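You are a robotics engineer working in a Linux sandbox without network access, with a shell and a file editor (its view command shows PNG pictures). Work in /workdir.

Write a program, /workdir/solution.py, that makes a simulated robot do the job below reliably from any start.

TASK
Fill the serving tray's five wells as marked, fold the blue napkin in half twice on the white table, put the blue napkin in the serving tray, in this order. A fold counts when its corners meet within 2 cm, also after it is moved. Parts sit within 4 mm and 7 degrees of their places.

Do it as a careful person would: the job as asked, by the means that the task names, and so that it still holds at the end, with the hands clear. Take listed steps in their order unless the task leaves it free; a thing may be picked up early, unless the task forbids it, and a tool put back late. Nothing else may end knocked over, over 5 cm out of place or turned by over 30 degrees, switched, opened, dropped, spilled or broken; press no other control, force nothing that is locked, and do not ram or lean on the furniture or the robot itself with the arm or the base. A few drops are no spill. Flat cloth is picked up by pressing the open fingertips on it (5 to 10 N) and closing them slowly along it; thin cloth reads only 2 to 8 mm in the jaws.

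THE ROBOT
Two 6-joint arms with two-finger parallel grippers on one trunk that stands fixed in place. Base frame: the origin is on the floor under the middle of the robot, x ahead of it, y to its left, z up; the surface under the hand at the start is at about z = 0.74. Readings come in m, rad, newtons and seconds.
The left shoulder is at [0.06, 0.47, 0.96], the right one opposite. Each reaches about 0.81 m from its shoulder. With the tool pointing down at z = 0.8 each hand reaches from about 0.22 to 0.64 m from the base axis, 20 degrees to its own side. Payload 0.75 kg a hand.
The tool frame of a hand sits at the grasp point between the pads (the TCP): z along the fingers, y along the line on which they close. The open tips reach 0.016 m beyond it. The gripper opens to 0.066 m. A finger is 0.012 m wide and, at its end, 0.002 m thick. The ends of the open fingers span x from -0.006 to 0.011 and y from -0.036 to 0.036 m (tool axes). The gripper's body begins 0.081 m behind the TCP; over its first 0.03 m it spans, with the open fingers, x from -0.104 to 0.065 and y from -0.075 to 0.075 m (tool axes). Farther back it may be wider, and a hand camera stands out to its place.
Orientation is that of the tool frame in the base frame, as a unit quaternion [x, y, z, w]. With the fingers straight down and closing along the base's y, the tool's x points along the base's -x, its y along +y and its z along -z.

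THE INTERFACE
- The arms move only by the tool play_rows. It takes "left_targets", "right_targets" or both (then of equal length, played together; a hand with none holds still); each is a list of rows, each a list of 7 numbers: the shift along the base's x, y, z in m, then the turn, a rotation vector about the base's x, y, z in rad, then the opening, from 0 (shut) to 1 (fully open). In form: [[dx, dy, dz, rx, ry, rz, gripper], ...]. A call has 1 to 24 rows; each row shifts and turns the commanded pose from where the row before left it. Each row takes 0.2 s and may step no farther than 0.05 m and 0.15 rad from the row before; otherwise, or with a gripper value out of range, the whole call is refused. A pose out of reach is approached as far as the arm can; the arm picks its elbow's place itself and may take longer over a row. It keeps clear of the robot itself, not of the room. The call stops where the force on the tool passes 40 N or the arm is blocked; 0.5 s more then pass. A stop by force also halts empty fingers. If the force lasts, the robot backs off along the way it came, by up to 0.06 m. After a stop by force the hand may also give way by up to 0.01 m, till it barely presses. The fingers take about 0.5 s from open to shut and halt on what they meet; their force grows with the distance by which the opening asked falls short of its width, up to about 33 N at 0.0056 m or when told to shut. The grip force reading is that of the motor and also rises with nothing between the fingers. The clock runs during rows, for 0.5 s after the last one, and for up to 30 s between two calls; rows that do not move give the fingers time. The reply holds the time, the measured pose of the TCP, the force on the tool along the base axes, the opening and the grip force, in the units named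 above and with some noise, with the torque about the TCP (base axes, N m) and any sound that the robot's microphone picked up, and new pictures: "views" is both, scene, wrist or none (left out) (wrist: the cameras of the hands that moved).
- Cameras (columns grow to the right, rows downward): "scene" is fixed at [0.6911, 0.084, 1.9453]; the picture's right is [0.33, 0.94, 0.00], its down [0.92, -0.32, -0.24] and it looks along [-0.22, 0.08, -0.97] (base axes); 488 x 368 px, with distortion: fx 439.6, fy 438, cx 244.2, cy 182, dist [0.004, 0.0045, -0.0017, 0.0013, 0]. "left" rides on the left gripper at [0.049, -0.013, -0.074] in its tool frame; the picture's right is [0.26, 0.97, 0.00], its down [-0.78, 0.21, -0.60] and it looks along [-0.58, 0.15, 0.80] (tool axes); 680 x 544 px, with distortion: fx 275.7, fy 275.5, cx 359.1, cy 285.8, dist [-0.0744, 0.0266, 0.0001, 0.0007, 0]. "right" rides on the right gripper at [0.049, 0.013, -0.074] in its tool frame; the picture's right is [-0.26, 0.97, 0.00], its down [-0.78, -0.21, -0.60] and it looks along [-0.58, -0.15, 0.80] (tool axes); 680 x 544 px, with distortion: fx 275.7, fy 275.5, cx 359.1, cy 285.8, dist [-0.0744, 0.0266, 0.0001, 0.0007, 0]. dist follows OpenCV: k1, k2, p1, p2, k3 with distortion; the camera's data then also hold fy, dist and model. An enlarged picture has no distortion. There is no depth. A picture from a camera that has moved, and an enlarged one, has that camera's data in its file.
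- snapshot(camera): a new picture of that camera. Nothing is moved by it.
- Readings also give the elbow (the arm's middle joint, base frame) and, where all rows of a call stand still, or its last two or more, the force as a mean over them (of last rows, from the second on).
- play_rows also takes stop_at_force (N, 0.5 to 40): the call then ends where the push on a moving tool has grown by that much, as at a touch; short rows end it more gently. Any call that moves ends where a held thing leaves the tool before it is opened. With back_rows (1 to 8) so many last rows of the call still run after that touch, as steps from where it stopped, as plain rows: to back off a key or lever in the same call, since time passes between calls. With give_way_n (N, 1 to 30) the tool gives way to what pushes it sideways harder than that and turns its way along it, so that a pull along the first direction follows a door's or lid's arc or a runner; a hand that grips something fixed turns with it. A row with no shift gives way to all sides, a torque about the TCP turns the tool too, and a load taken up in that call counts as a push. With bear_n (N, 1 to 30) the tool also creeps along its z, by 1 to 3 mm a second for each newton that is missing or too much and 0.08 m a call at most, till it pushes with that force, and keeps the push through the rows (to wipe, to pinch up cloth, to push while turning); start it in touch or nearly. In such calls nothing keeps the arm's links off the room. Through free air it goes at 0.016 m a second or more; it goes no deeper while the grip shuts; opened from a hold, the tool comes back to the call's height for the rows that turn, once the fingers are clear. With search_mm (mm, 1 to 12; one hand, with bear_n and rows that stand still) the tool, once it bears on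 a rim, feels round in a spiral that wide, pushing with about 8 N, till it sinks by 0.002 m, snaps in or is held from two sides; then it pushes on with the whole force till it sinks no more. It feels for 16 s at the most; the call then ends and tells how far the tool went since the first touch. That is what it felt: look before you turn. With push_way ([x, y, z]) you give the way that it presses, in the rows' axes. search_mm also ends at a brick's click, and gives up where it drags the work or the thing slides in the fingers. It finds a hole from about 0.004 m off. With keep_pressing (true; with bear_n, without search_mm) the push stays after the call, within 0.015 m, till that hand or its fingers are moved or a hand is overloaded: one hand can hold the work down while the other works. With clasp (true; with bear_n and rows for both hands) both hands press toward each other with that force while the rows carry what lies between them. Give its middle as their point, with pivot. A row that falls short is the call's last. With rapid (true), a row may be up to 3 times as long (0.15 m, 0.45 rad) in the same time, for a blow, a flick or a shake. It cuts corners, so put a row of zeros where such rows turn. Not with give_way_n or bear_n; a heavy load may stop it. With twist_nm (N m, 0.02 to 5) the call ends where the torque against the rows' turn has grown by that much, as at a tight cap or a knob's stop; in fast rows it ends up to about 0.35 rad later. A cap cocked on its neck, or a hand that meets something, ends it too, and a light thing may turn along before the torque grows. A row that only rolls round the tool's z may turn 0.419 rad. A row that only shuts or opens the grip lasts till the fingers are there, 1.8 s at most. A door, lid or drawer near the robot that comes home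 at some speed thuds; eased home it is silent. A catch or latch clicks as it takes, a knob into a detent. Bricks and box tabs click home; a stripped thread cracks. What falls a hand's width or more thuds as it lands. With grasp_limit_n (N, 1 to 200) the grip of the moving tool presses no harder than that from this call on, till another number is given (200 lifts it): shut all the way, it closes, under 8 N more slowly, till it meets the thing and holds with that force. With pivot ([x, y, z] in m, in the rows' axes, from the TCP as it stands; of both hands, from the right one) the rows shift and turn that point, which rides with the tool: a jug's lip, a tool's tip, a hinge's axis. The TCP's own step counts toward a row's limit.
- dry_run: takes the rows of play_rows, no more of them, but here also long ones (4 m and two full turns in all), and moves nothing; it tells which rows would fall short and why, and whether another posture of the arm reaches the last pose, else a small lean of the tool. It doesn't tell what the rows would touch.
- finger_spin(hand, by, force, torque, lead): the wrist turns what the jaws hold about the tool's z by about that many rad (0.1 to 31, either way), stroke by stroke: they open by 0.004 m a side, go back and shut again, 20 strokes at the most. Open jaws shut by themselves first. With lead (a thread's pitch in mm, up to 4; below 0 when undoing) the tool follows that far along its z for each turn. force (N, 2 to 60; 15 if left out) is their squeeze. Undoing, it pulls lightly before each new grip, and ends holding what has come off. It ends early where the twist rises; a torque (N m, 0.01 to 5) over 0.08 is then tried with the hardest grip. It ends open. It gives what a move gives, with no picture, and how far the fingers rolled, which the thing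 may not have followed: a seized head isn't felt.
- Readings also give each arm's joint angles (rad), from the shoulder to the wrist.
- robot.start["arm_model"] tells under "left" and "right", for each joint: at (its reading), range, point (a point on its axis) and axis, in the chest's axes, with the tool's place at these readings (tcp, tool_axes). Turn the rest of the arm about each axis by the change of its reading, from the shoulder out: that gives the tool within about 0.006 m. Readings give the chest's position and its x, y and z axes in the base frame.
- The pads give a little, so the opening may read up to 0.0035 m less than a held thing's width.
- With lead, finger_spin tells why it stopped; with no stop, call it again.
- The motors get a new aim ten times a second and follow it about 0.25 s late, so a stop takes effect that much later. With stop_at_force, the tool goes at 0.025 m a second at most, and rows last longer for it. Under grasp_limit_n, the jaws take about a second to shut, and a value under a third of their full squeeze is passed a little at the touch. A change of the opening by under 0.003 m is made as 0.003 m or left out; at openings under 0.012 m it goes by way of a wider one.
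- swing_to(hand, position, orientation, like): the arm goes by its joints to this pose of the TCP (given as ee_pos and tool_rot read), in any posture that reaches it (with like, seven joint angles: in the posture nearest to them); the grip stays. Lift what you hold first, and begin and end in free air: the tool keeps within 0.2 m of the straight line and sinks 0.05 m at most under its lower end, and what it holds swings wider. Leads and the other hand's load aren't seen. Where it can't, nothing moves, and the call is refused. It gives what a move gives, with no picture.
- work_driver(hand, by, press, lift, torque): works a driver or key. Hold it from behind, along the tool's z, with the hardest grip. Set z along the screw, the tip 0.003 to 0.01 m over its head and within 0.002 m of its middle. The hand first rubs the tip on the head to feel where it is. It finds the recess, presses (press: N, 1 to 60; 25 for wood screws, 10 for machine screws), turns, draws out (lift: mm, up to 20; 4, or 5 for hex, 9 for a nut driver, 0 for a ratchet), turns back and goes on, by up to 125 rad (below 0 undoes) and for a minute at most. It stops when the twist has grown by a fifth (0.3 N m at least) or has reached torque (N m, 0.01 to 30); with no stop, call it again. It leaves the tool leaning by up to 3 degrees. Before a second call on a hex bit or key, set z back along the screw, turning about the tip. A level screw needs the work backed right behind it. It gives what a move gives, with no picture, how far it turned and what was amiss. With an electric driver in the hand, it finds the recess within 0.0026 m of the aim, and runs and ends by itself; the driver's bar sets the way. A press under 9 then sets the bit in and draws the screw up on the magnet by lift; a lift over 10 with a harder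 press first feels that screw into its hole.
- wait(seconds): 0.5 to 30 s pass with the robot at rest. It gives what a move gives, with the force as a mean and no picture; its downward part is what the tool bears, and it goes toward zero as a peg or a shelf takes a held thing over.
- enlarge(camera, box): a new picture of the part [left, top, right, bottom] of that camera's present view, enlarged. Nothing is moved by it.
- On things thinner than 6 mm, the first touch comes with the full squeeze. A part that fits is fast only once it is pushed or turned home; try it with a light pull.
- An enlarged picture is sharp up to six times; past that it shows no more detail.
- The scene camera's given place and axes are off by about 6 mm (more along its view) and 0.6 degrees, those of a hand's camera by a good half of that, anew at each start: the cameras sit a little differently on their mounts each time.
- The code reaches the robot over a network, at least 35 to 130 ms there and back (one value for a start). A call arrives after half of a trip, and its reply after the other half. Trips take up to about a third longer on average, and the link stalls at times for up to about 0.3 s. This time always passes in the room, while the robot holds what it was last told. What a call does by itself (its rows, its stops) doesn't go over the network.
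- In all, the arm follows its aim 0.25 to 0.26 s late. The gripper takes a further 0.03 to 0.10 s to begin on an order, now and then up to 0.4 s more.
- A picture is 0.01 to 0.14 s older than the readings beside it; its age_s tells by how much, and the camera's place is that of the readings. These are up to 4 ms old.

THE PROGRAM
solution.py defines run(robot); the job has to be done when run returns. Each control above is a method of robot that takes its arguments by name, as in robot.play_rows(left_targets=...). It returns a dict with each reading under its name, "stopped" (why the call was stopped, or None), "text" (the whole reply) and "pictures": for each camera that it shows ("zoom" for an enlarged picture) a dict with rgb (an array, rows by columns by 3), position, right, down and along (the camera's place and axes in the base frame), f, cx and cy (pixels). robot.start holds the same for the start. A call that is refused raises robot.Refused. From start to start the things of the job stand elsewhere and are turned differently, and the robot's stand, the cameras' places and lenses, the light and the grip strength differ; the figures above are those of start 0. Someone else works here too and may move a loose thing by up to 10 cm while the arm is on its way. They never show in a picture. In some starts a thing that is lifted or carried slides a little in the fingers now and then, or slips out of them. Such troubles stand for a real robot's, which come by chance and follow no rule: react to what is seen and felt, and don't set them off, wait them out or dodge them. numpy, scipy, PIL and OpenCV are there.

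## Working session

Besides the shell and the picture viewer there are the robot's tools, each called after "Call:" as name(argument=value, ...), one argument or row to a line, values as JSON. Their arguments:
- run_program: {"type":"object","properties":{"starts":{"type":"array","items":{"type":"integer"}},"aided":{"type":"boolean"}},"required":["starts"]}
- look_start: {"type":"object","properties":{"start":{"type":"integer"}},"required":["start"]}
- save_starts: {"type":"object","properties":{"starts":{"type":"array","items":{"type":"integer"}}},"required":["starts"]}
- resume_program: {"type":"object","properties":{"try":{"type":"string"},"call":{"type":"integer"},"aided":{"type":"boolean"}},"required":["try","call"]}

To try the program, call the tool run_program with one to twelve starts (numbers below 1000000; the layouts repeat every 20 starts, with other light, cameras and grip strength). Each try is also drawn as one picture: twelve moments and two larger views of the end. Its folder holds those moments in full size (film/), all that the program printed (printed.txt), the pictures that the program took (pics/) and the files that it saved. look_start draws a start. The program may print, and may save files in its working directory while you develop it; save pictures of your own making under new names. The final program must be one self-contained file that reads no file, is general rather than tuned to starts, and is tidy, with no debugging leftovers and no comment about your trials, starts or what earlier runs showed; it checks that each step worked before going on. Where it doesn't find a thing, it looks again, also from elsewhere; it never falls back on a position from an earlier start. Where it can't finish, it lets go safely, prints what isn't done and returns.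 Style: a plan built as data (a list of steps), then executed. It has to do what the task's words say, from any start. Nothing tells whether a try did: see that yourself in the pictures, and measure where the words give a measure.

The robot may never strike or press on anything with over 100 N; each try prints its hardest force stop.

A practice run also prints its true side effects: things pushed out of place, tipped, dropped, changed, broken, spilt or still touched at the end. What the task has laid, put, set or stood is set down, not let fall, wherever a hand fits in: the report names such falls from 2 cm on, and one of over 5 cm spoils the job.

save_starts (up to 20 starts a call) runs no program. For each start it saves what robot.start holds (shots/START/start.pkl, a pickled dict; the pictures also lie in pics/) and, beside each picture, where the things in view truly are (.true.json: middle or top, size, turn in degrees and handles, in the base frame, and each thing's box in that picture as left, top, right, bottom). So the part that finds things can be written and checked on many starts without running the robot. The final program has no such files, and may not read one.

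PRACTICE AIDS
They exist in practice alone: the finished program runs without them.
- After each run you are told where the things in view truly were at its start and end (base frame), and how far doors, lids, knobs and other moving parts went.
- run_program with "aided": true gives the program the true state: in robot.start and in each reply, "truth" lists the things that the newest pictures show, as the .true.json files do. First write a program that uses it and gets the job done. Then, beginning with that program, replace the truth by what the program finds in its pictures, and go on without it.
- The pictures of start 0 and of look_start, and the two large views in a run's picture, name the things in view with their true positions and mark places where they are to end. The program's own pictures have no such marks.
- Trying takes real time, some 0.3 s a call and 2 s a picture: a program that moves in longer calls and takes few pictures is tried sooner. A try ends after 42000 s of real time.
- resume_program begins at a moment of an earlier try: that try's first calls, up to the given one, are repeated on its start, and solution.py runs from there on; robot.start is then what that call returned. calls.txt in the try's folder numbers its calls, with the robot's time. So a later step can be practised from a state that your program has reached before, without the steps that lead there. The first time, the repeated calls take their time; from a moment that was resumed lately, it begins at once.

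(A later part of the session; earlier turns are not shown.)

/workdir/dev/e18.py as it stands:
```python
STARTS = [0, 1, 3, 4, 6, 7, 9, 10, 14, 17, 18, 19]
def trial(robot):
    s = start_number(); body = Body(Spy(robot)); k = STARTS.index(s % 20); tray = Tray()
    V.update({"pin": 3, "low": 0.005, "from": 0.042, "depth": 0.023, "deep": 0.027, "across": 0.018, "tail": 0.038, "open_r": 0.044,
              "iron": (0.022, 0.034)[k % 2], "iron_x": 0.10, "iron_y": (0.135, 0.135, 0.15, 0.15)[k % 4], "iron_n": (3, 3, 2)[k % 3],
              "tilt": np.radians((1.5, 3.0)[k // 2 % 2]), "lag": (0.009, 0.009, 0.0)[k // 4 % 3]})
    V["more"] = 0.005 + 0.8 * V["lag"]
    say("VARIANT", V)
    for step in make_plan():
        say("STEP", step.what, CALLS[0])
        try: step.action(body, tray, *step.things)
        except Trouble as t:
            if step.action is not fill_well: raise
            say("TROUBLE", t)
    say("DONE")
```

View /workdir/dev/t.png

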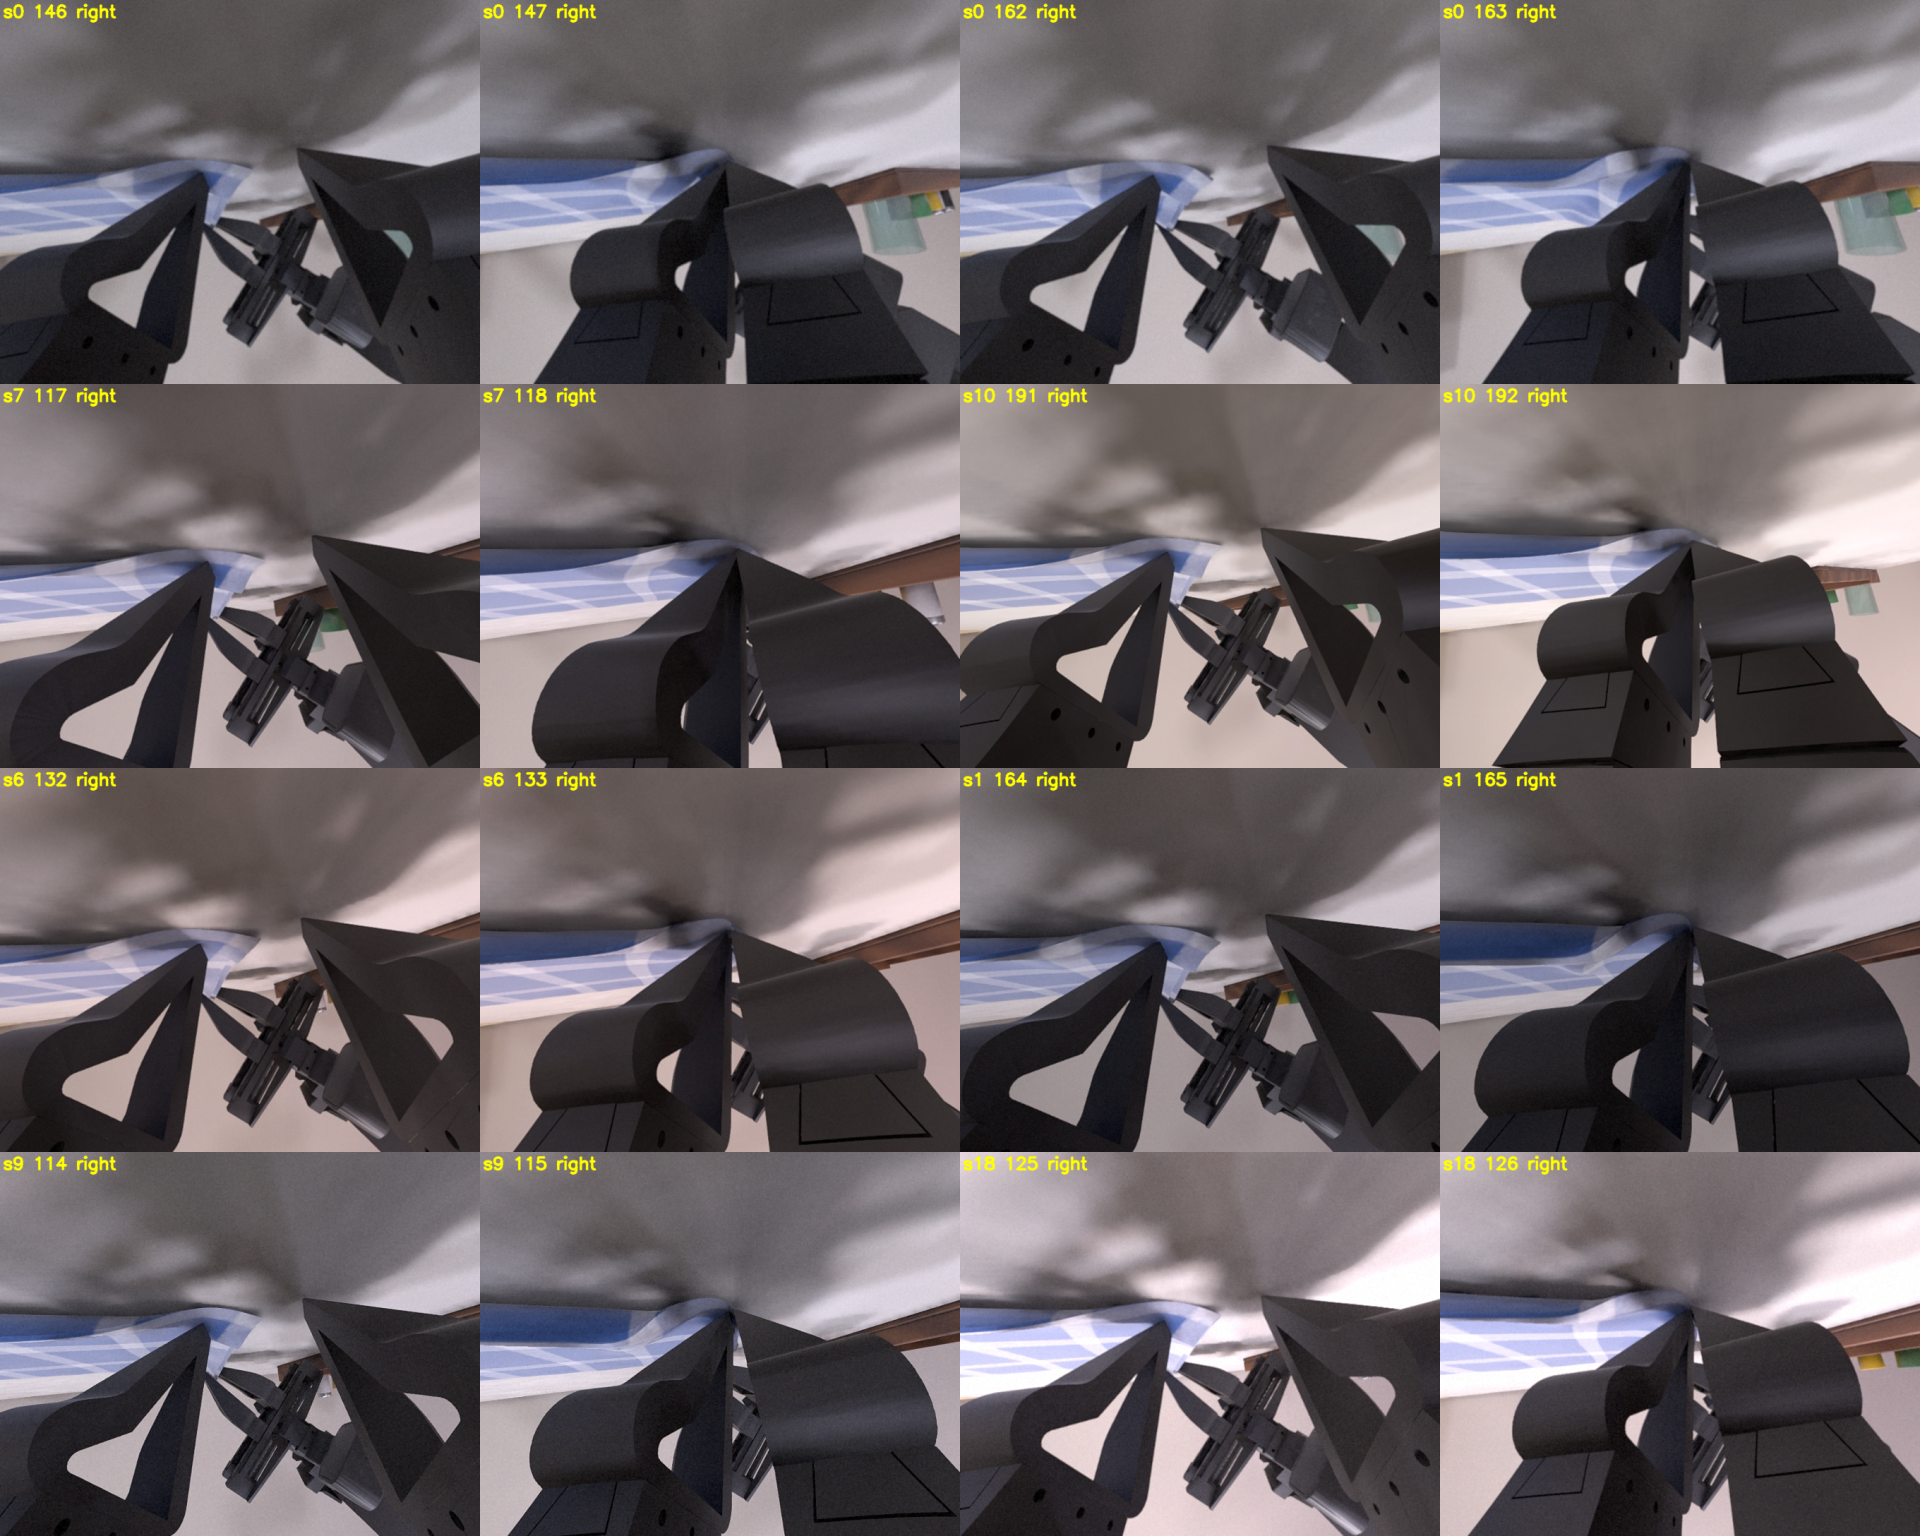

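```bash
cd /workdir; wc -l src/*.py dev/e18.py; cat src/f_fold.py
```

```text
  250 src/a_geom.py
  425 src/b_arm.py
  165 src/c_cloth_see.py
  164 src/d_tray_see.py
  318 src/e_fill.py
  372 src/f_fold.py
   91 src/g_carry.py
   68 src/z_dev.py
   15 dev/e18.py
 1868 total


# ---------------------------------------------------------------- taking hold of cloth

# A pinch: the tool's pose as the open fingertips meet the table, and how far the hand shifts while they shut.
Pinch = namedtuple("Pinch", "tool opening sweep")
X, Y = np.eye(3)[:2]
THINNEST_HOLD = 0.0011


def astride(arm, point, yaw, opening, spare=0.012):
    """A pinch in which both fingers gather the cloth toward the point between them."""
    tool = tip_at(point, pointing_down(yaw))
    return Pinch(arm.leaning(tool, tool[:3, 1], spare), opening, np.zeros(3))


def nip(anchor, outward, opening, lean=0.0):
    """A pinch in which one finger stays on the cloth at the anchor and the other one sweeps the border up against it.

    The sweeping finger starts on the bare table, so it is set a little lower.
    """
    axes = turn(np.cross(UP, outward) * V["tilt"]) @ pointing_down(heading(outward) - np.pi / 2, lean)
    middle = on_table(anchor) + outward * opening / 2 + UP * 0.006 * np.sin(lean)
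    return Pinch(tip_at(middle, axes), opening, -outward * opening / 2)


def backed_off(arm, tool):
    return arm.leaning(raised(tool @ pose(-0.05 * UP), 0.045), tool[:3, 1], 0.006)


def lift_off(body, arms):
    body.move({arm: [raised(arm.tool, 0.025), backed_off(arm, arm.tool)] for arm in arms}, step=0.025)


def press(body, edges, pinches, force, hover, tries=1, **options):
    """Presses the open fingertips on the cloth; False if the hand cameras do not find its edges where they were.

    With more than one try, a hand that lands off its place or with one finger higher is set down anew.
    """
    body.travel({arm: [cruising(arm, arm.tool), backed_off(arm, each.tool)] for arm, each in pinches.items()},
                {arm: each.opening for arm, each in pinches.items()}, views="wrist")
    goals = {}
    for arm, each in pinches.items():
        if arm.take_bearings(body.hand_view(arm), lambda eye: edges, 0.002 * (hover > 0.02)) is None:
            return False
        out = level(arm.bearing(each.tool[:3, 3]))
        give = np.r_[-(0.0004 + 0.00045 * force) * out, 0.009 * np.cross(UP, out)]
        goals[arm] = raised(nudged(each.tool, give, apply(each.tool, TIP)), hover)
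    for left_over in range(tries)[::-1]:
        body.travel(goals)
        body.play({arm: [arm.reading_for(goal)] * (6 + int(hover / 0.003)) for arm, goal in goals.items()},
                  bear_n=force, push_way=DOWN, views="wrist", **options)
        for arm, goal in list(goals.items()):
            tool = pinches[arm].tool
            error = np.r_[(apply(arm.tool, TIP) - apply(tool, TIP)) * [1, 1, 0], gap(tool, arm.tool)[3:]]
            note("pressed", arm.name, 1e3 * (apply(arm.tool, TIP) - apply(tool, TIP)), np.degrees(error[3:]))
            goals[arm] = nudged(goal, -0.8 * error, apply(goal, TIP))
            if abs(error[:3] @ tool[:3, 1]) < 0.002 and abs(error[3:] @ np.cross(UP, tool[:3, 1])) < 0.0095:
                del goals[arm]
        if not goals or not left_over:
            return True
        lift_off(body, goals)


def drag(body, edges, holds, shift, force):
    """Presses the open fingertips on the cloth and draws it along by the shift, or till it is taut."""
    if press(body, edges, holds, force, 0.012):
        body.play({arm: straight(arm.aim, pose(arm.aim[:3, 3] + shift, arm.aim), 0.006) for arm in holds}, bear_n=force, push_way=DOWN)
        for arm, each in holds.items(): note("dragged", arm.name, 1e3 * (apply(arm.tool, TIP) - apply(each.tool, TIP)))
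        lift_off(body, holds)


def pinch(body, edges, pinches, force, hover, tries=1):
    """Shuts the pressed fingertips along the cloth; False, with the cloth let go again, if one has caught nothing."""
    def sweep(shares, lag):
        widths = {arm: np.r_[np.linspace(each.opening, 0.013, 11), np.zeros(4)][shares] for arm, each in pinches.items()}
        ways = {arm: [pose(arm.aim[:3, 3] + each.sweep * (arm.opening - width) / each.opening + unit(each.sweep) * lag * min(1, row / 4), arm.aim)
                      for row, width in enumerate(widths[arm], 1)] for arm, each in pinches.items()}
        body.play(ways, widths, bear_n=force, push_way=DOWN, views="wrist")

    if not press(body, edges, pinches, force, hover, tries):
        return False
    sweep(np.arange(1, 15), V["lag"])
    for arm, each in pinches.items(): note("closed", arm.name, 1e3 * (apply(arm.tool, TIP) - apply(each.tool, TIP) - each.sweep), "WIDTH", round(1e3 * arm.width, 1))
    nap("closed")
    missed = [arm for arm in pinches if arm.width < THINNEST_HOLD]
    if missed:
        lift_off(body, missed)
        pinches = {arm: each for arm, each in pinches.items() if arm not in missed}
        if pinches:
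            sweep(np.arange(10, -1, -1), 0.0)
            lift_off(body, pinches)
    return not missed


def check_hold(arms):
    if min(arm.width for arm in arms) < THINNEST_HOLD:
        raise Trouble("the napkin has slipped out of the fingers")


def let_go(body, arm, outward, opening):
    """Opens the hand so that the finger on the cloth's side stays and the held tail can fall outward; then lifts it."""
    apart = arm.tool[:3, 1] * np.sign(arm.tool[:3, 1] @ outward)
    widths = np.linspace(0.014, opening, 4)
    tools = [pose(arm.tool[:3, 3] + apart * width / 2, arm.tool) for width in widths]
    body.play({arm: [arm.reading_for(tool) for tool in tools]}, {arm: widths}, views="wrist")
    nap("opened")
    body.move({arm: [arm.leaning(raised(tools[-1], height), spare=0.004) for height in (0.03, 0.08)]}, step=0.02, views="wrist")


# ---------------------------------------------------------------- the first fold

CREASE_X, HANGING = 0.364, 0.1575
SCOOP_WAYS = np.radians([-42, -50, -86])
SCOOP_LEAN, SCOOP_OPENING, HOLD_LEAN = np.radians(57), 0.055, np.radians(47)


def scooping(tip, way, lean, opening):
    """The tool with one finger under the other and the lower one's tip at this point, leant along the heading way."""
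    tilt = turn(np.cross(level(way), UP) * lean)
    return tip_at(tip + tilt @ level(way) * opening / 2, tilt @ pointing_down(way - np.pi / 2))


def lower_tip(arm):
    return apply(arm.tool, TIP - Y * arm.width / 2)


def draw_clear(body, tray, cloth):
    """Draws the open napkin to the right if it lies too near the tray for the left hand; True if it lay clear."""
    arm, (frame, _) = body.right, cloth.box()
    side = cloth.border(frame[:3, 3], frame[:3, 1])
    hand = apply(astride(body.left, side - 0.024 * frame[:3, 1], heading(-frame[:3, 1]), 0.05).tool, hand_points(0.05))
    for way in np.arange(0, 0.12, 0.01):
        if min(tray.clearance(points - way * Y) for points in (hand, cloth.outline)) > 0.018 + 0.015 * (way > 0):
            break
    note("draw clear", way)
    hold = astride(arm, cloth.border(frame[:3, 3], -frame[:3, 1]) + 0.035 * frame[:3, 1], heading(frame[:3, 1]), 0.062)
    if way:
        drag(body, cloth.edges, {arm: hold}, -(way + 0.008) * Y, 4)
    return not way


def smooth(body, cloth):
    """Draws the open napkin's near half toward the robot, so that a ridge in its middle flattens out."""
    frame, _ = cloth.box()
    points = {arm: apply(frame, [-0.08, -0.13 * arm.hand, 0]) for arm in body.arms.values()}
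    drag(body, cloth.edges, {arm: astride(arm, point, arm.bearing(point), 0.05) for arm, point in points.items()}, -0.045 * frame[:3, 0], 4)


def take_sides(body, tray, weave):
    """Pinches the open napkin at the middles of its left and right side; returns the two pinches."""
    left, right, ridged = body.left, body.right, False
    for attempt in range(8):
        park(body, body.arms.values(), attempt % 2)
        try:
            cloth = see_napkin(body, 0.0015)
            if ridged:
                ridged = False
                smooth(body, cloth)
                continue
            if attempt < 3 and not draw_clear(body, tray, cloth):
                continue
            weave.learn(cloth); map_truth(weave)
        except Trouble:
            continue
        points = {left: weave.at(0, HALF_SIDE - 0.024), right: weave.at(0, 0.018 - HALF_SIDE)}
        line = points[left] - points[right]
        pinches = {arm: astride(arm, point, heading(line * arm.hand), 0.047) for arm, point in points.items()}
        if pinch(body, cloth.edges, pinches, 4, 0.01, 4):
            return pinches
        ridged = True
    raise Trouble("the open napkin is not found or not caught")


def crease_end(arm, tray):
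    """How far to the left the folded napkin can be held, with room for the hand to lie low along its end."""
    def hand(ahead, way, lean=SCOOP_LEAN, opening=SCOOP_OPENING):
        tool = scooping(np.array([CREASE_X + ahead, 0.17 * ahead, TABLE_Z + 0.004]), way, lean, opening)
        return apply(tool, np.r_[hand_points(opening), arm.wrist + grid(*[[-0.04, 0, 0.04]] * 3)])

    points = np.concatenate([hand(0, SCOOP_WAYS[0]), hand(0.04, SCOOP_WAYS[1]), hand(0.085, SCOOP_WAYS[1]),
                             *[hand(0.13, way) for way in np.linspace(*SCOOP_WAYS[1:], 4)], hand(0.13, SCOOP_WAYS[2], HOLD_LEAN, 0)])
    return next((y for y in np.arange(0.045, -0.04, -0.005) if tray.clearance(points + y * Y) > 0.016), -0.04)


def fold_once(body, tray, weave):
    """Hangs the napkin by the middles of its sides and lays it down doubled, with the crease toward the robot.

    The left hand turns its wrist over on the way, and stays with its lower finger under the crease's end.
    """
    left, right = body.left, body.right
    spots = {arm: each.tool for arm, each in take_sides(body, tray, weave).items()}
    origin = flat(apply(spots[left], TIP), heading(apply(spots[left], TIP) - apply(spots[right], TIP)) - np.pi / 2)
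    left_y = crease_end(left, tray); note("left_y", left_y)

    def hands(frame):
        return {arm: arm.leaning(frame @ inverse(origin) @ spot, spare=0.012) for arm, spot in spots.items()}

    def above(ahead, height, roll=0.0):
        return pose([CREASE_X + ahead, left_y, TABLE_Z + height] + left.shift * [1, 1, 0], turn(-Y * roll))

    body.travel({arm: raised(arm.tool, 0.04) for arm in spots}, step=0.02)
    run = 1.18 * HANGING + 0.03
    top, start = pose(origin[:3, 3] - 0.02 * X + UP * (HANGING + 0.024), origin), above(run, HANGING + 0.024, 0.13)
    poses = [hands(frame) for frame in [between(origin, top, 0.5), top] + [between(top, start, k / 4) for k in range(1, 5)]]
    body.move({arm: [each[arm] for each in poses] for arm in spots}, step=0.025, rest=2, views="wrist")
    nap("hanging")
    check_hold(spots)
    frames = [start]
    for frame in (above(run / 2 + 0.015, HANGING / 2 + 0.02, 0.2), above(0.03, 0.018, 0.26), above(0, 0.009, 0.26)):
        frames += straight(frames[-1], frame, 0.018)
    poses = [hands(frame) for frame in frames]
    tips = np.array([apply(each[left], TIP) for each in poses])
    last = left.reading_for(scooping(tips[-1], SCOOP_WAYS[0], np.radians(44), 0), -1)
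    tips += np.linspace(apply(left.aim, TIP) - tips[0], apply(last, TIP) - tips[-1], len(tips))
    wrist = left.angles_for(last, -1)[3:]
    way = left.wrist_way(left.angles_for(left.aim), [wrist[0], 0.2, wrist[2]], [tips[0]] * 10)
    body.play({left: way + way[-1:]})
    over = left.wrist_way(left.angles_for(way[-1], 1), [wrist[0], -0.2, wrist[2]], [tips[0]] * 2)[-1]
    body.swing(left, over, -1)
    way = left.wrist_way(left.angles_for(over, -1), wrist, tips[1:])
    body.play({left: way + way[-1:], right: [right.reading_for(each[right]) for each in poses[1:]]}, views="wrist")
    nap("laid")
    check_hold(spots)
    if left.angles[4] > 0:
        raise Trouble("the left wrist did not stay turned over")
    body.move({right: raised(right.tool, 0.003)}, {right: 0.02}, rest=1)
    away = [hands(above(*place))[right] for place in ((-0.022, 0.02, 0.13), (-0.03, 0.05), (-0.02, 0.1))]
    body.move({right: away}, step=0.025)
    strip = see_strip(body, weave)
    spread("fold1", weave.frame)
    sides = apply(inverse(weave.frame), [strip.border(weave.at(0.06, y), way * weave.frame[:3, 0]) for y in (-0.14, 0.1) for way in (-1, 1)])
    note("sides", ints(sides[:, 0]))
    if np.ptp(sides[:, 0]) > HALF_SIDE + 0.035:
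        raise Trouble("the corners of the first fold do not meet")


def see_strip(body, weave):
    """Looks at the napkin folded once, with the right hand out of the way, and finds the frame of its upper layer."""
    for place in (0, 1):
        park(body, [body.right], place)
        try:
            strip = see_napkin(body, 0.0035)
            frame, sides = strip.box()
            weave.follow(strip, frame @ pose([sides[0] / 2 - HALF_SIDE - 0.004, 0, 0]), lambda threads: threads[:, 0] > 0.05)
            return strip
        except Trouble:
            if place:
                raise


def flat_edges(strip, weave, left_end):
    """The edges of the upper layer's squares where it lies flat, up to this far to the left."""
    local = apply(inverse(weave.frame), strip.edges.points)
    return strip.edges[(local[:, 0] > 0.04) & (local[:, 1] < left_end)]


# ---------------------------------------------------------------- the second fold

def take_open_corner(body, tray, weave):
    """Slides the left hand's lower finger along under the strip's end and shuts on both layers near the open corner.

    The right hand holds the strip down meanwhile.
    """
    arm, opening = body.left, SCOOP_OPENING
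    if V["iron"]:
        strip = see_strip(body, weave)
        point = weave.at(V["iron_x"], V["iron_y"])
        iron = astride(body.right, point, heading(weave.frame[:3, 1]), 0.036, 0.028)
        drag(body, flat_edges(strip, weave, 0.1), {body.right: iron}, V["iron"] * weave.frame[:3, 0], V["iron_n"]); hands(body)
        body.scene_view(); spread("ironed", weave.frame)
    for attempt in range(3):
        strip = see_strip(body, weave)
        pin = astride(body.right, weave.at(0.1, -0.03), heading(weave.frame[:3, 1]), 0.06)
        if not V["pin"] or press(body, flat_edges(strip, weave, 0.13), {body.right: pin}, V["pin"], 0.012, keep_pressing=True):
            break
    frame = weave.frame
    first, (plough, last) = SCOOP_WAYS[0], SCOOP_WAYS[1:] + heading(frame[:3, 0])
    start = lower_tip(arm)
    low = on_table(start) + UP * V["low"] + 0.006 * level(first)
    goal = weave.at(HALF_SIDE - V["from"], HALF_SIDE - V["depth"]) + UP * V["low"]
    state("pinned", arm, low, frame)
    shares = np.linspace(0.2, 1, 5)
    tools = [scooping(start + (low - start) * share, first, np.radians(44 + 13 * share ** 2), opening * share) for share in shares]
    body.play({arm: [arm.reading_for(tool) for tool in tools + tools[-1:]]}, {arm: [0.0, *np.maximum(opening * shares, 0.013)]}, views="wrist")
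    state("open", arm, low, frame)
    arm.correct()
    turned = low + 0.3 * (goal - low) + 0.35 * frame[:3, 1] * ((goal - low) @ frame[:3, 1])
    tools = [scooping(low + share * (turned - low), first + share * (plough - first), SCOOP_LEAN, opening) for share in shares]
    body.glide(arm, tools + [scooping(tip, plough, SCOOP_LEAN, opening) for tip in ((turned + goal) / 2, goal)], 0.008, views="wrist")
    state("slid", arm, goal, frame)
    body.glide(arm, [scooping(goal, way, SCOOP_LEAN, opening) for way in np.linspace(plough, last, 8)[1:]], 0.01, views="wrist")
    state("round", arm, goal, frame)
    widths, shares = [*np.linspace(opening, 0.013, 5)[1:], 0.0, 0.0, 0.0], [0.3, 0.55, 0.8, 1, 1, 1, 1]
    tools = [scooping(goal + UP * share * (0.011 - V["low"]), last, SCOOP_LEAN + share * (HOLD_LEAN - SCOOP_LEAN), width)
             for share, width in zip(shares, widths)]
    body.play({arm: [arm.reading_for(tool) for tool in tools]}, {arm: widths}, views="wrist")
    state("shut", arm, goal, frame)
    if V["pin"]: lift_off(body, [body.right])
    check_hold([arm])


def take_closed_corner(body, weave):
    """Nips the crease's left end with the right hand; returns where the nipped place lay."""
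    for depth in V["deep"] + np.array([0, 0.005, 0.010, 0.005]):
        strip = see_strip(body, weave)
        across, along = weave.frame[:3, 0], weave.frame[:3, 1]
        anchor = strip.border(weave.at(0, HALF_SIDE - 0.045), -across) + V["across"] * across + (0.045 - depth) * along
        state("seen", body.left, weave.at(HALF_SIDE, HALF_SIDE), weave.frame)
        hold = nip(anchor, level(heading(along) + np.radians(32)), depth + 0.023, np.radians(44))
        if pinch(body, flat_edges(strip, weave, 0.12), {body.right: hold}, 3, 0.016):
            return anchor
    raise Trouble("the napkin's closed corner is not caught")


def fold_again(body, tray, weave):
    """Lifts the strip's left end by both corners, draws the strip along, and lays that end over on the other one."""
    left, right = body.left, body.right
    see_strip(body, weave)
    held = (weave.at(HALF_SIDE, HALF_SIDE) - apply(left.tool, TIP)) @ weave.frame[:3, :3]; note("held", ints(held))
    tips = {right: take_closed_corner(body, weave), left: on_table(apply(left.tool, TIP))}
    across = weave.frame[:3, 0]
    origin = flat(tips[left], heading(across))
    holds = {arm: inverse(origin) @ tip_at(tip + (arm is right) * 0.002 * across, arm.tool) for arm, tip in tips.items()}

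    def carry(frames, step, **options):
        body.travel({arm: [arm.leaning(frame @ hold, spare=0.004) for frame in frames] for arm, hold in holds.items()}, step=step, **options)
        hands(body)
        check_hold(holds)

    def laid(back, height):
        return flat(weave.at(HALF_SIDE, -HALF_SIDE), heading(weave.frame[:3, 0])) @ pose([-held[0], V["tail"] + back, height])

    carry([origin @ pose([0, 0, 0.05])], 0.02, views="wrist")
    top = pose([origin[0, 3], 0.14 + left.shift[1], TABLE_Z + 0.19])
    carry([origin @ pose([0, 0.01, 0.11]), top], 0.025, views="wrist")
    drawn = see_napkin(body, 0.0035)
    end = drawn.outline[drawn.outline[:, 1] < drawn.outline[:, 1].min() + 0.06]
    guess = flat([end[:, 0].max() - HALF_SIDE - 0.003, end[:, 1].min() + HALF_SIDE + 0.005], 0.0)
    weave.follow(drawn, guess, lambda threads: (threads[:, 0] > 0.05) & (threads[:, 1] < -0.06))
    state("drawn", left, weave.at(HALF_SIDE, -HALF_SIDE), weave.frame)
    carry([top @ pose([0, -0.045, -0.012]), laid(0.075, 0.115), laid(0.035, 0.07)], 0.02)
    carry([laid(0.012, 0.033), laid(0, 0.014)], 0.012, views="both")
    state("laid", left, weave.at(HALF_SIDE, -HALF_SIDE), weave.frame)
    let_go(body, right, -weave.frame[:3, 1], V["open_r"])
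    park(body, [right])
    let_go(body, left, -weave.frame[:3, 1], 0.046)
    spread("left off", weave.frame)
    body.move({left: left.leaning(top @ holds[left], spare=0.004)})
    body.swing(left, left.reading_for(pose([0.36, 0.25, 1.0], pointing_down(-1.6)), 1), 1)
    under = weave.at(np.array([0, HALF_SIDE]), -HALF_SIDE)
    see_square(body, weave, 0.0)
    misses = weave.at(np.array([0, -HALF_SIDE]), HALF_SIDE) - under
    say("FOLD2 misses closed, open", ints(misses[:, :2]))
    if np.linalg.norm(misses, axis=1).max() > 0.035:
        raise Trouble("the corners of the second fold do not meet")


def see_square(body, weave, floor):
    """Looks at the napkin folded twice, with the hands out of the way, and finds the frame of its upper layer."""
    for place in (0, 1):
        park(body, body.arms.values(), place)
        try:
            square = see_napkin(body, floor + 0.007)
            frame, sides = square.box()
            guess = frame @ pose([sides[0] / 2 - HALF_SIDE - 0.005, HALF_SIDE + 0.005 - sides[1] / 2, 0], turn(np.pi * UP))
            weave.follow(square, guess, lambda threads: (threads[:, 0] < -0.05) & (threads[:, 1] > 0.05))
            return square
        except Trouble as t:
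            note("see_square", t)
            if place:
                raise
```

```bash
cd /workdir; cat src/g_carry.py src/z_dev.py dev/e18.py dev/build.sh
```

```text
# ---------------------------------------------------------------- laying the napkin in the tray

SPINE_HOLD, TOWED_LENGTH = 0.04, 0.135


def towing(start, end):
    """Frames for a hand that tows a flat thing from lying behind the frame start to lying behind the frame end."""
    tails = [apply(start, -TOWED_LENGTH * Y), apply(end, -(TOWED_LENGTH + 0.06) * Y)]
    length = np.linalg.norm(tails[1] - tails[0])
    curve = CubicHermiteSpline([0, length], tails, [start[:3, 1], end[:3, 1]])
    frames = [flat(curve(way), heading(curve(way, 1)) - np.pi / 2) @ pose(TOWED_LENGTH * Y) for way in np.arange(0.006, length, 0.012)]
    return frames + straight(frames[-1], end, 0.012)


def towing_heights(tray, frames):
    """How high the napkin's leading edge has to be at each frame to pass over the rim and the parts."""
    ways = np.r_[0, np.cumsum(np.linalg.norm(np.diff([frame[:3, 3] for frame in frames], axis=0), axis=1))]
    needs = np.full(len(frames), 0.062)
    for index, frame in enumerate(frames):
        for part in tray.tops:
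            aside, ahead, height = apply(inverse(frame), tray.top(part)[:3, 3])
            if abs(aside) < 0.095 + part.radius and abs(ahead) < 0.025 + part.radius:
                needs[index] = max(needs[index], height + 0.04)
    heights = (needs - 0.7 * abs(ways - ways[:, None])).max(1)
    return np.minimum(heights, np.minimum(0.035 + 1.2 * ways, FLOOR_TOP + 0.012 + 0.9 * (ways[-1] - ways)))


def bay_frame(tray):
    """The frame of the napkin's place in the tray, with y along the side of the tray that runs to the left."""
    middle, yaw = apply(tray.frame, BAY_MIDDLE), heading(tray.frame[:3, 0])
    frame = flat(middle, wrap(4 * yaw) / 4)
    if tray.frame[:3, 1] @ frame[:3, 1] < -0.7:
        return flat(middle + 0.035 * tray.frame[:3, 0], wrap(4 * yaw) / 4)
    return frame


def lay_in_tray(body, tray, weave):
    """Nips the folded napkin by its spine, lifts that over the rim and tows the rest after it into the tray."""
    arm = body.left
    for attempt in range(3):
        tray.survey(body)
        square = see_square(body, weave, 0.0); spread("before carry", weave.frame)
        frame, sides = square.box(); note("stack", ints(frame[:2, 3]), ints(sides), np.degrees(heading(frame[:3, 0])))
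        ahead = -weave.frame[:3, 1]
        anchor = square.border(frame[:3, 3], ahead, 0.03) - (SPINE_HOLD + 0.005 * attempt) * ahead
        hold = nip(anchor, ahead, 0.058 + 0.003 * attempt)
        hold = hold._replace(tool=arm.leaning(hold.tool, hold.tool[:3, 1], 0.012))
        if pinch(body, square.edges[(square.edges.points - anchor) @ ahead < -0.01], {arm: hold}, 4, 0.022):
            break
    else:
        raise Trouble("the folded napkin is not caught")
    start = flat(apply(arm.tool, TIP), heading(ahead) - np.pi / 2)
    frames = towing(start, bay_frame(tray) @ pose(Y * ((anchor - frame[:3, 3]) @ ahead + V["more"])))
    tools = [arm.leaning(tip_at(apply(each, UP * height), each @ pose(axes=pointing_down(0))), spare=0.008)
             for each, height in zip(frames, towing_heights(tray, frames))]
    note("room", round(1e3 * min(tray.clearance(apply(tool, hand_points(0))) for tool in tools[:-3])), ints(towing_heights(tray, frames)))
    tools = [raised(arm.tool, 0.02)] + tools
    for way in np.array_split(np.arange(len(tools)), 4):
        body.travel({arm: [tools[index] for index in way]}, step=0.02, views="both"); spread("towing")
        check_hold([arm])
    let_go(body, arm, frames[-1][:3, 1], 0.04)


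def check_tray(body, tray, weave):
    """Looks whether the parts are still in their wells and the napkin lies flat within the rim."""
    tray.survey(body)
    square = see_square(body, weave, FLOOR_TOP); spread("END", weave.frame)
    local = apply(inverse(tray.frame), square.outline) - BAY_MIDDLE
    say("FINAL seated", len(tray.seated), "margins", ints(BAY_HALF + local.min(0)[:2]), ints(BAY_HALF - local.max(0)[:2]), "sides", ints(square.box()[1]))
    if len(tray.seated) < len(PARTS):
        raise Trouble("a part has left its well")
    if (abs(local[:, :2]) - BAY_HALF).max() > 0.015:
        raise Trouble("the napkin lies over the tray's rim")


# ---------------------------------------------------------------- the plan

Step = namedtuple("Step", "what action things")


def make_plan():
    weave = Weave()
    return [Step("find the tray and its parts", get_bearings, ()),
            *[Step(f"stand the {part.name} in its well", fill_well, (part,)) for part in PARTS],
            Step("fold the napkin in half", fold_once, (weave,)),
            Step("take the folded napkin's open corner", take_open_corner, (weave,)),
            Step("fold the napkin in half again", fold_again, (weave,)),
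            Step("lay the napkin in the tray", lay_in_tray, (weave,)),
            Step("check the filled tray", check_tray, (weave,))]


# ---- development aids
import time, os, pickle
np.set_printoptions(precision=1, suppress=True, linewidth=200)
T0 = time.time()
CALLS = [0]
TRUTH = {}
LOG = open("log.txt", "w") if "runs" in os.getcwd() else None
def say(*a): print(*a, file=LOG, flush=True)
def note(*a): say("   ", *a)
def trace(body, reply, plans):
    odd = [l for l in reply["text"].split("\n") if not l.startswith(("left_", "right_", "chest", "t:")) and "joints allow" not in l]
    o = f'[{CALLS[0]}] t={reply["t"]:.1f} ({time.time()-T0:.0f})'
    for arm in plans: o += f' | {arm.name[0]} {1e3*arm.tool[:3,3]} e{1e3*gap(arm.aim,arm.reading)[:3]} F{arm.force.round()} w{1e3*arm.width:.1f}'
    say(o, *odd, reply["stopped"] or "")
class Spy:
    def __init__(s, robot):
        s._r = robot; s.start = robot.start; s.Refused = robot.Refused; s.log = [("start", {}, robot.start)]; s._see(robot.start)
    def _see(s, r):
        seen = set()
        for t in r.get("truth") or []:
            if t["name"] not in seen: TRUTH[t["name"]] = t; seen.add(t["name"])
    def __getattr__(s, name):
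        def call(**k):
            r = getattr(s._r, name)(**k); CALLS[0] += 1; s._see(r)
            if LOG: pickle.dump((name, k, {a: b for a, b in r.items() if a != "pictures"}), open("calls.pkl", "ab"))
            return r
        return call
def nap(tag=""):
    t = TRUTH.get("blue napkin")
    if t is None: return
    c = np.array(t["own_corners"]); d = lambda i, j: round(1e3 * np.linalg.norm(c[i] - c[j]))
    say("    NAPKIN", tag, (1e3 * c).round().astype(int).tolist(), t["top_z"], t["lies_open"], "d03 d12 d01 d23 d02 d13", d(0, 3), d(1, 2), d(0, 1), d(2, 3), d(0, 2), d(1, 3)); return c
def start_number():
    import re
    return int(re.search(r"start(\d+)", os.getcwd()).group(1))
V = {}
SEEN = [np.eye(3)[:2]]
def corners(): return np.array(TRUTH["blue napkin"]["own_corners"])
def seen_corners():
    c = corners(); return np.c_[np.c_[c[:, :2], np.ones(4)] @ SEEN[0].T, c[:, 2]]
def similar(a, b):
    a, b = a @ [1, 1j], b @ [1, 1j]; k = np.vdot(a - a.mean(), b - b.mean()) / np.vdot(a - a.mean(), a - a.mean()); t = b.mean() - k * a.mean()
    return np.array([[k.real, -k.imag, t.real], [k.imag, k.real, t.imag]])
def map_truth(weave):
    if not TRUTH: return
    seen = weave.at(HALF_SIDE * np.array([-1, -1, 1, 1]), HALF_SIDE * np.array([1, -1, -1, 1]))[:, :2]
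    SEEN[0] = similar(corners()[:, :2], seen)
    note("truth map residual", 1e3 * (seen_corners()[:, :2] - seen).ravel())
def ints(x): return np.round(1e3 * np.asarray(x)).astype(int).tolist()
def state(tag, arm, goal, frame):
    if not TRUTH: return
    axes = frame[:3, :3].T
    say("AT", tag, "tip off", ints(axes @ (lower_tip(arm) - goal)), "corners from goal", ints((seen_corners() - on_table(goal)) @ axes.T), "top", TRUTH["blue napkin"]["top_z"], "w", round(1e3 * arm.width, 1))
def spread(tag, frame=np.eye(4)):
    if not TRUTH: return
    c = seen_corners(); w = np.linalg.norm(c[:, None] - c, axis=2).max()
    say("SPREAD", tag, round(1e3 * w), ints((c - on_table(c[1:3].mean(0))) @ frame[:3, :3]), "at", ints(c[1:3].mean(0)[:2]), "top", TRUTH["blue napkin"]["top_z"], TRUTH["blue napkin"]["lies_open"])
def hands(body):
    B = np.r_[HAND_BOXES, [[[-0.027, -0.06, -0.068], [0.027, 0.06, -0.04]]]]; P = np.concatenate([grid(*np.linspace(lo, hi, 5).T) for lo, hi in B]); a, b = body.left.tool, body.right.tool
    note("hands", round(1e3 * min(box_distance(apply(inverse(a) @ b, P), B), box_distance(apply(inverse(b) @ a, P), B))), ints(apply(b, TIP) - apply(a, TIP)), np.degrees(body.left.angles[3:]).round(), np.degrees(body.right.angles[3:]).round())
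def run(robot):
    try: trial(robot)
    except Trouble as t: say("TROUBLE", t)
    except Exception:
        import traceback; say("CRASH", traceback.format_exc())
        if LOG is None: raise
STARTS = [0, 1, 3, 4, 6, 7, 9, 10, 14, 17, 18, 19]
def trial(robot):
    s = start_number(); body = Body(Spy(robot)); k = STARTS.index(s % 20); tray = Tray()
    V.update({"pin": 3, "low": 0.005, "from": 0.042, "depth": 0.023, "deep": 0.027, "across": 0.018, "tail": 0.038, "open_r": 0.044,
              "iron": (0.022, 0.034)[k % 2], "iron_x": 0.10, "iron_y": (0.135, 0.135, 0.15, 0.15)[k % 4], "iron_n": (3, 3, 2)[k % 3],
              "tilt": np.radians((1.5, 3.0)[k // 2 % 2]), "lag": (0.009, 0.009, 0.0)[k // 4 % 3]})
    V["more"] = 0.005 + 0.8 * V["lag"]
    say("VARIANT", V)
    for step in make_plan():
        say("STEP", step.what, CALLS[0])
        try: step.action(body, tray, *step.things)
        except Trouble as t:
            if step.action is not fill_well: raise
            say("TROUBLE", t)
    say("DONE")
#!/bin/bash
cd /workdir; cat src/[a-y]_*.py src/z_dev.py "$@" > solution.py; python3 -m py_compile solution.py && python3 -c "
import runpy; m=runpy.run_path('solution.py'); assert 'run' in m and 'trial' in m; print('built')"
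```

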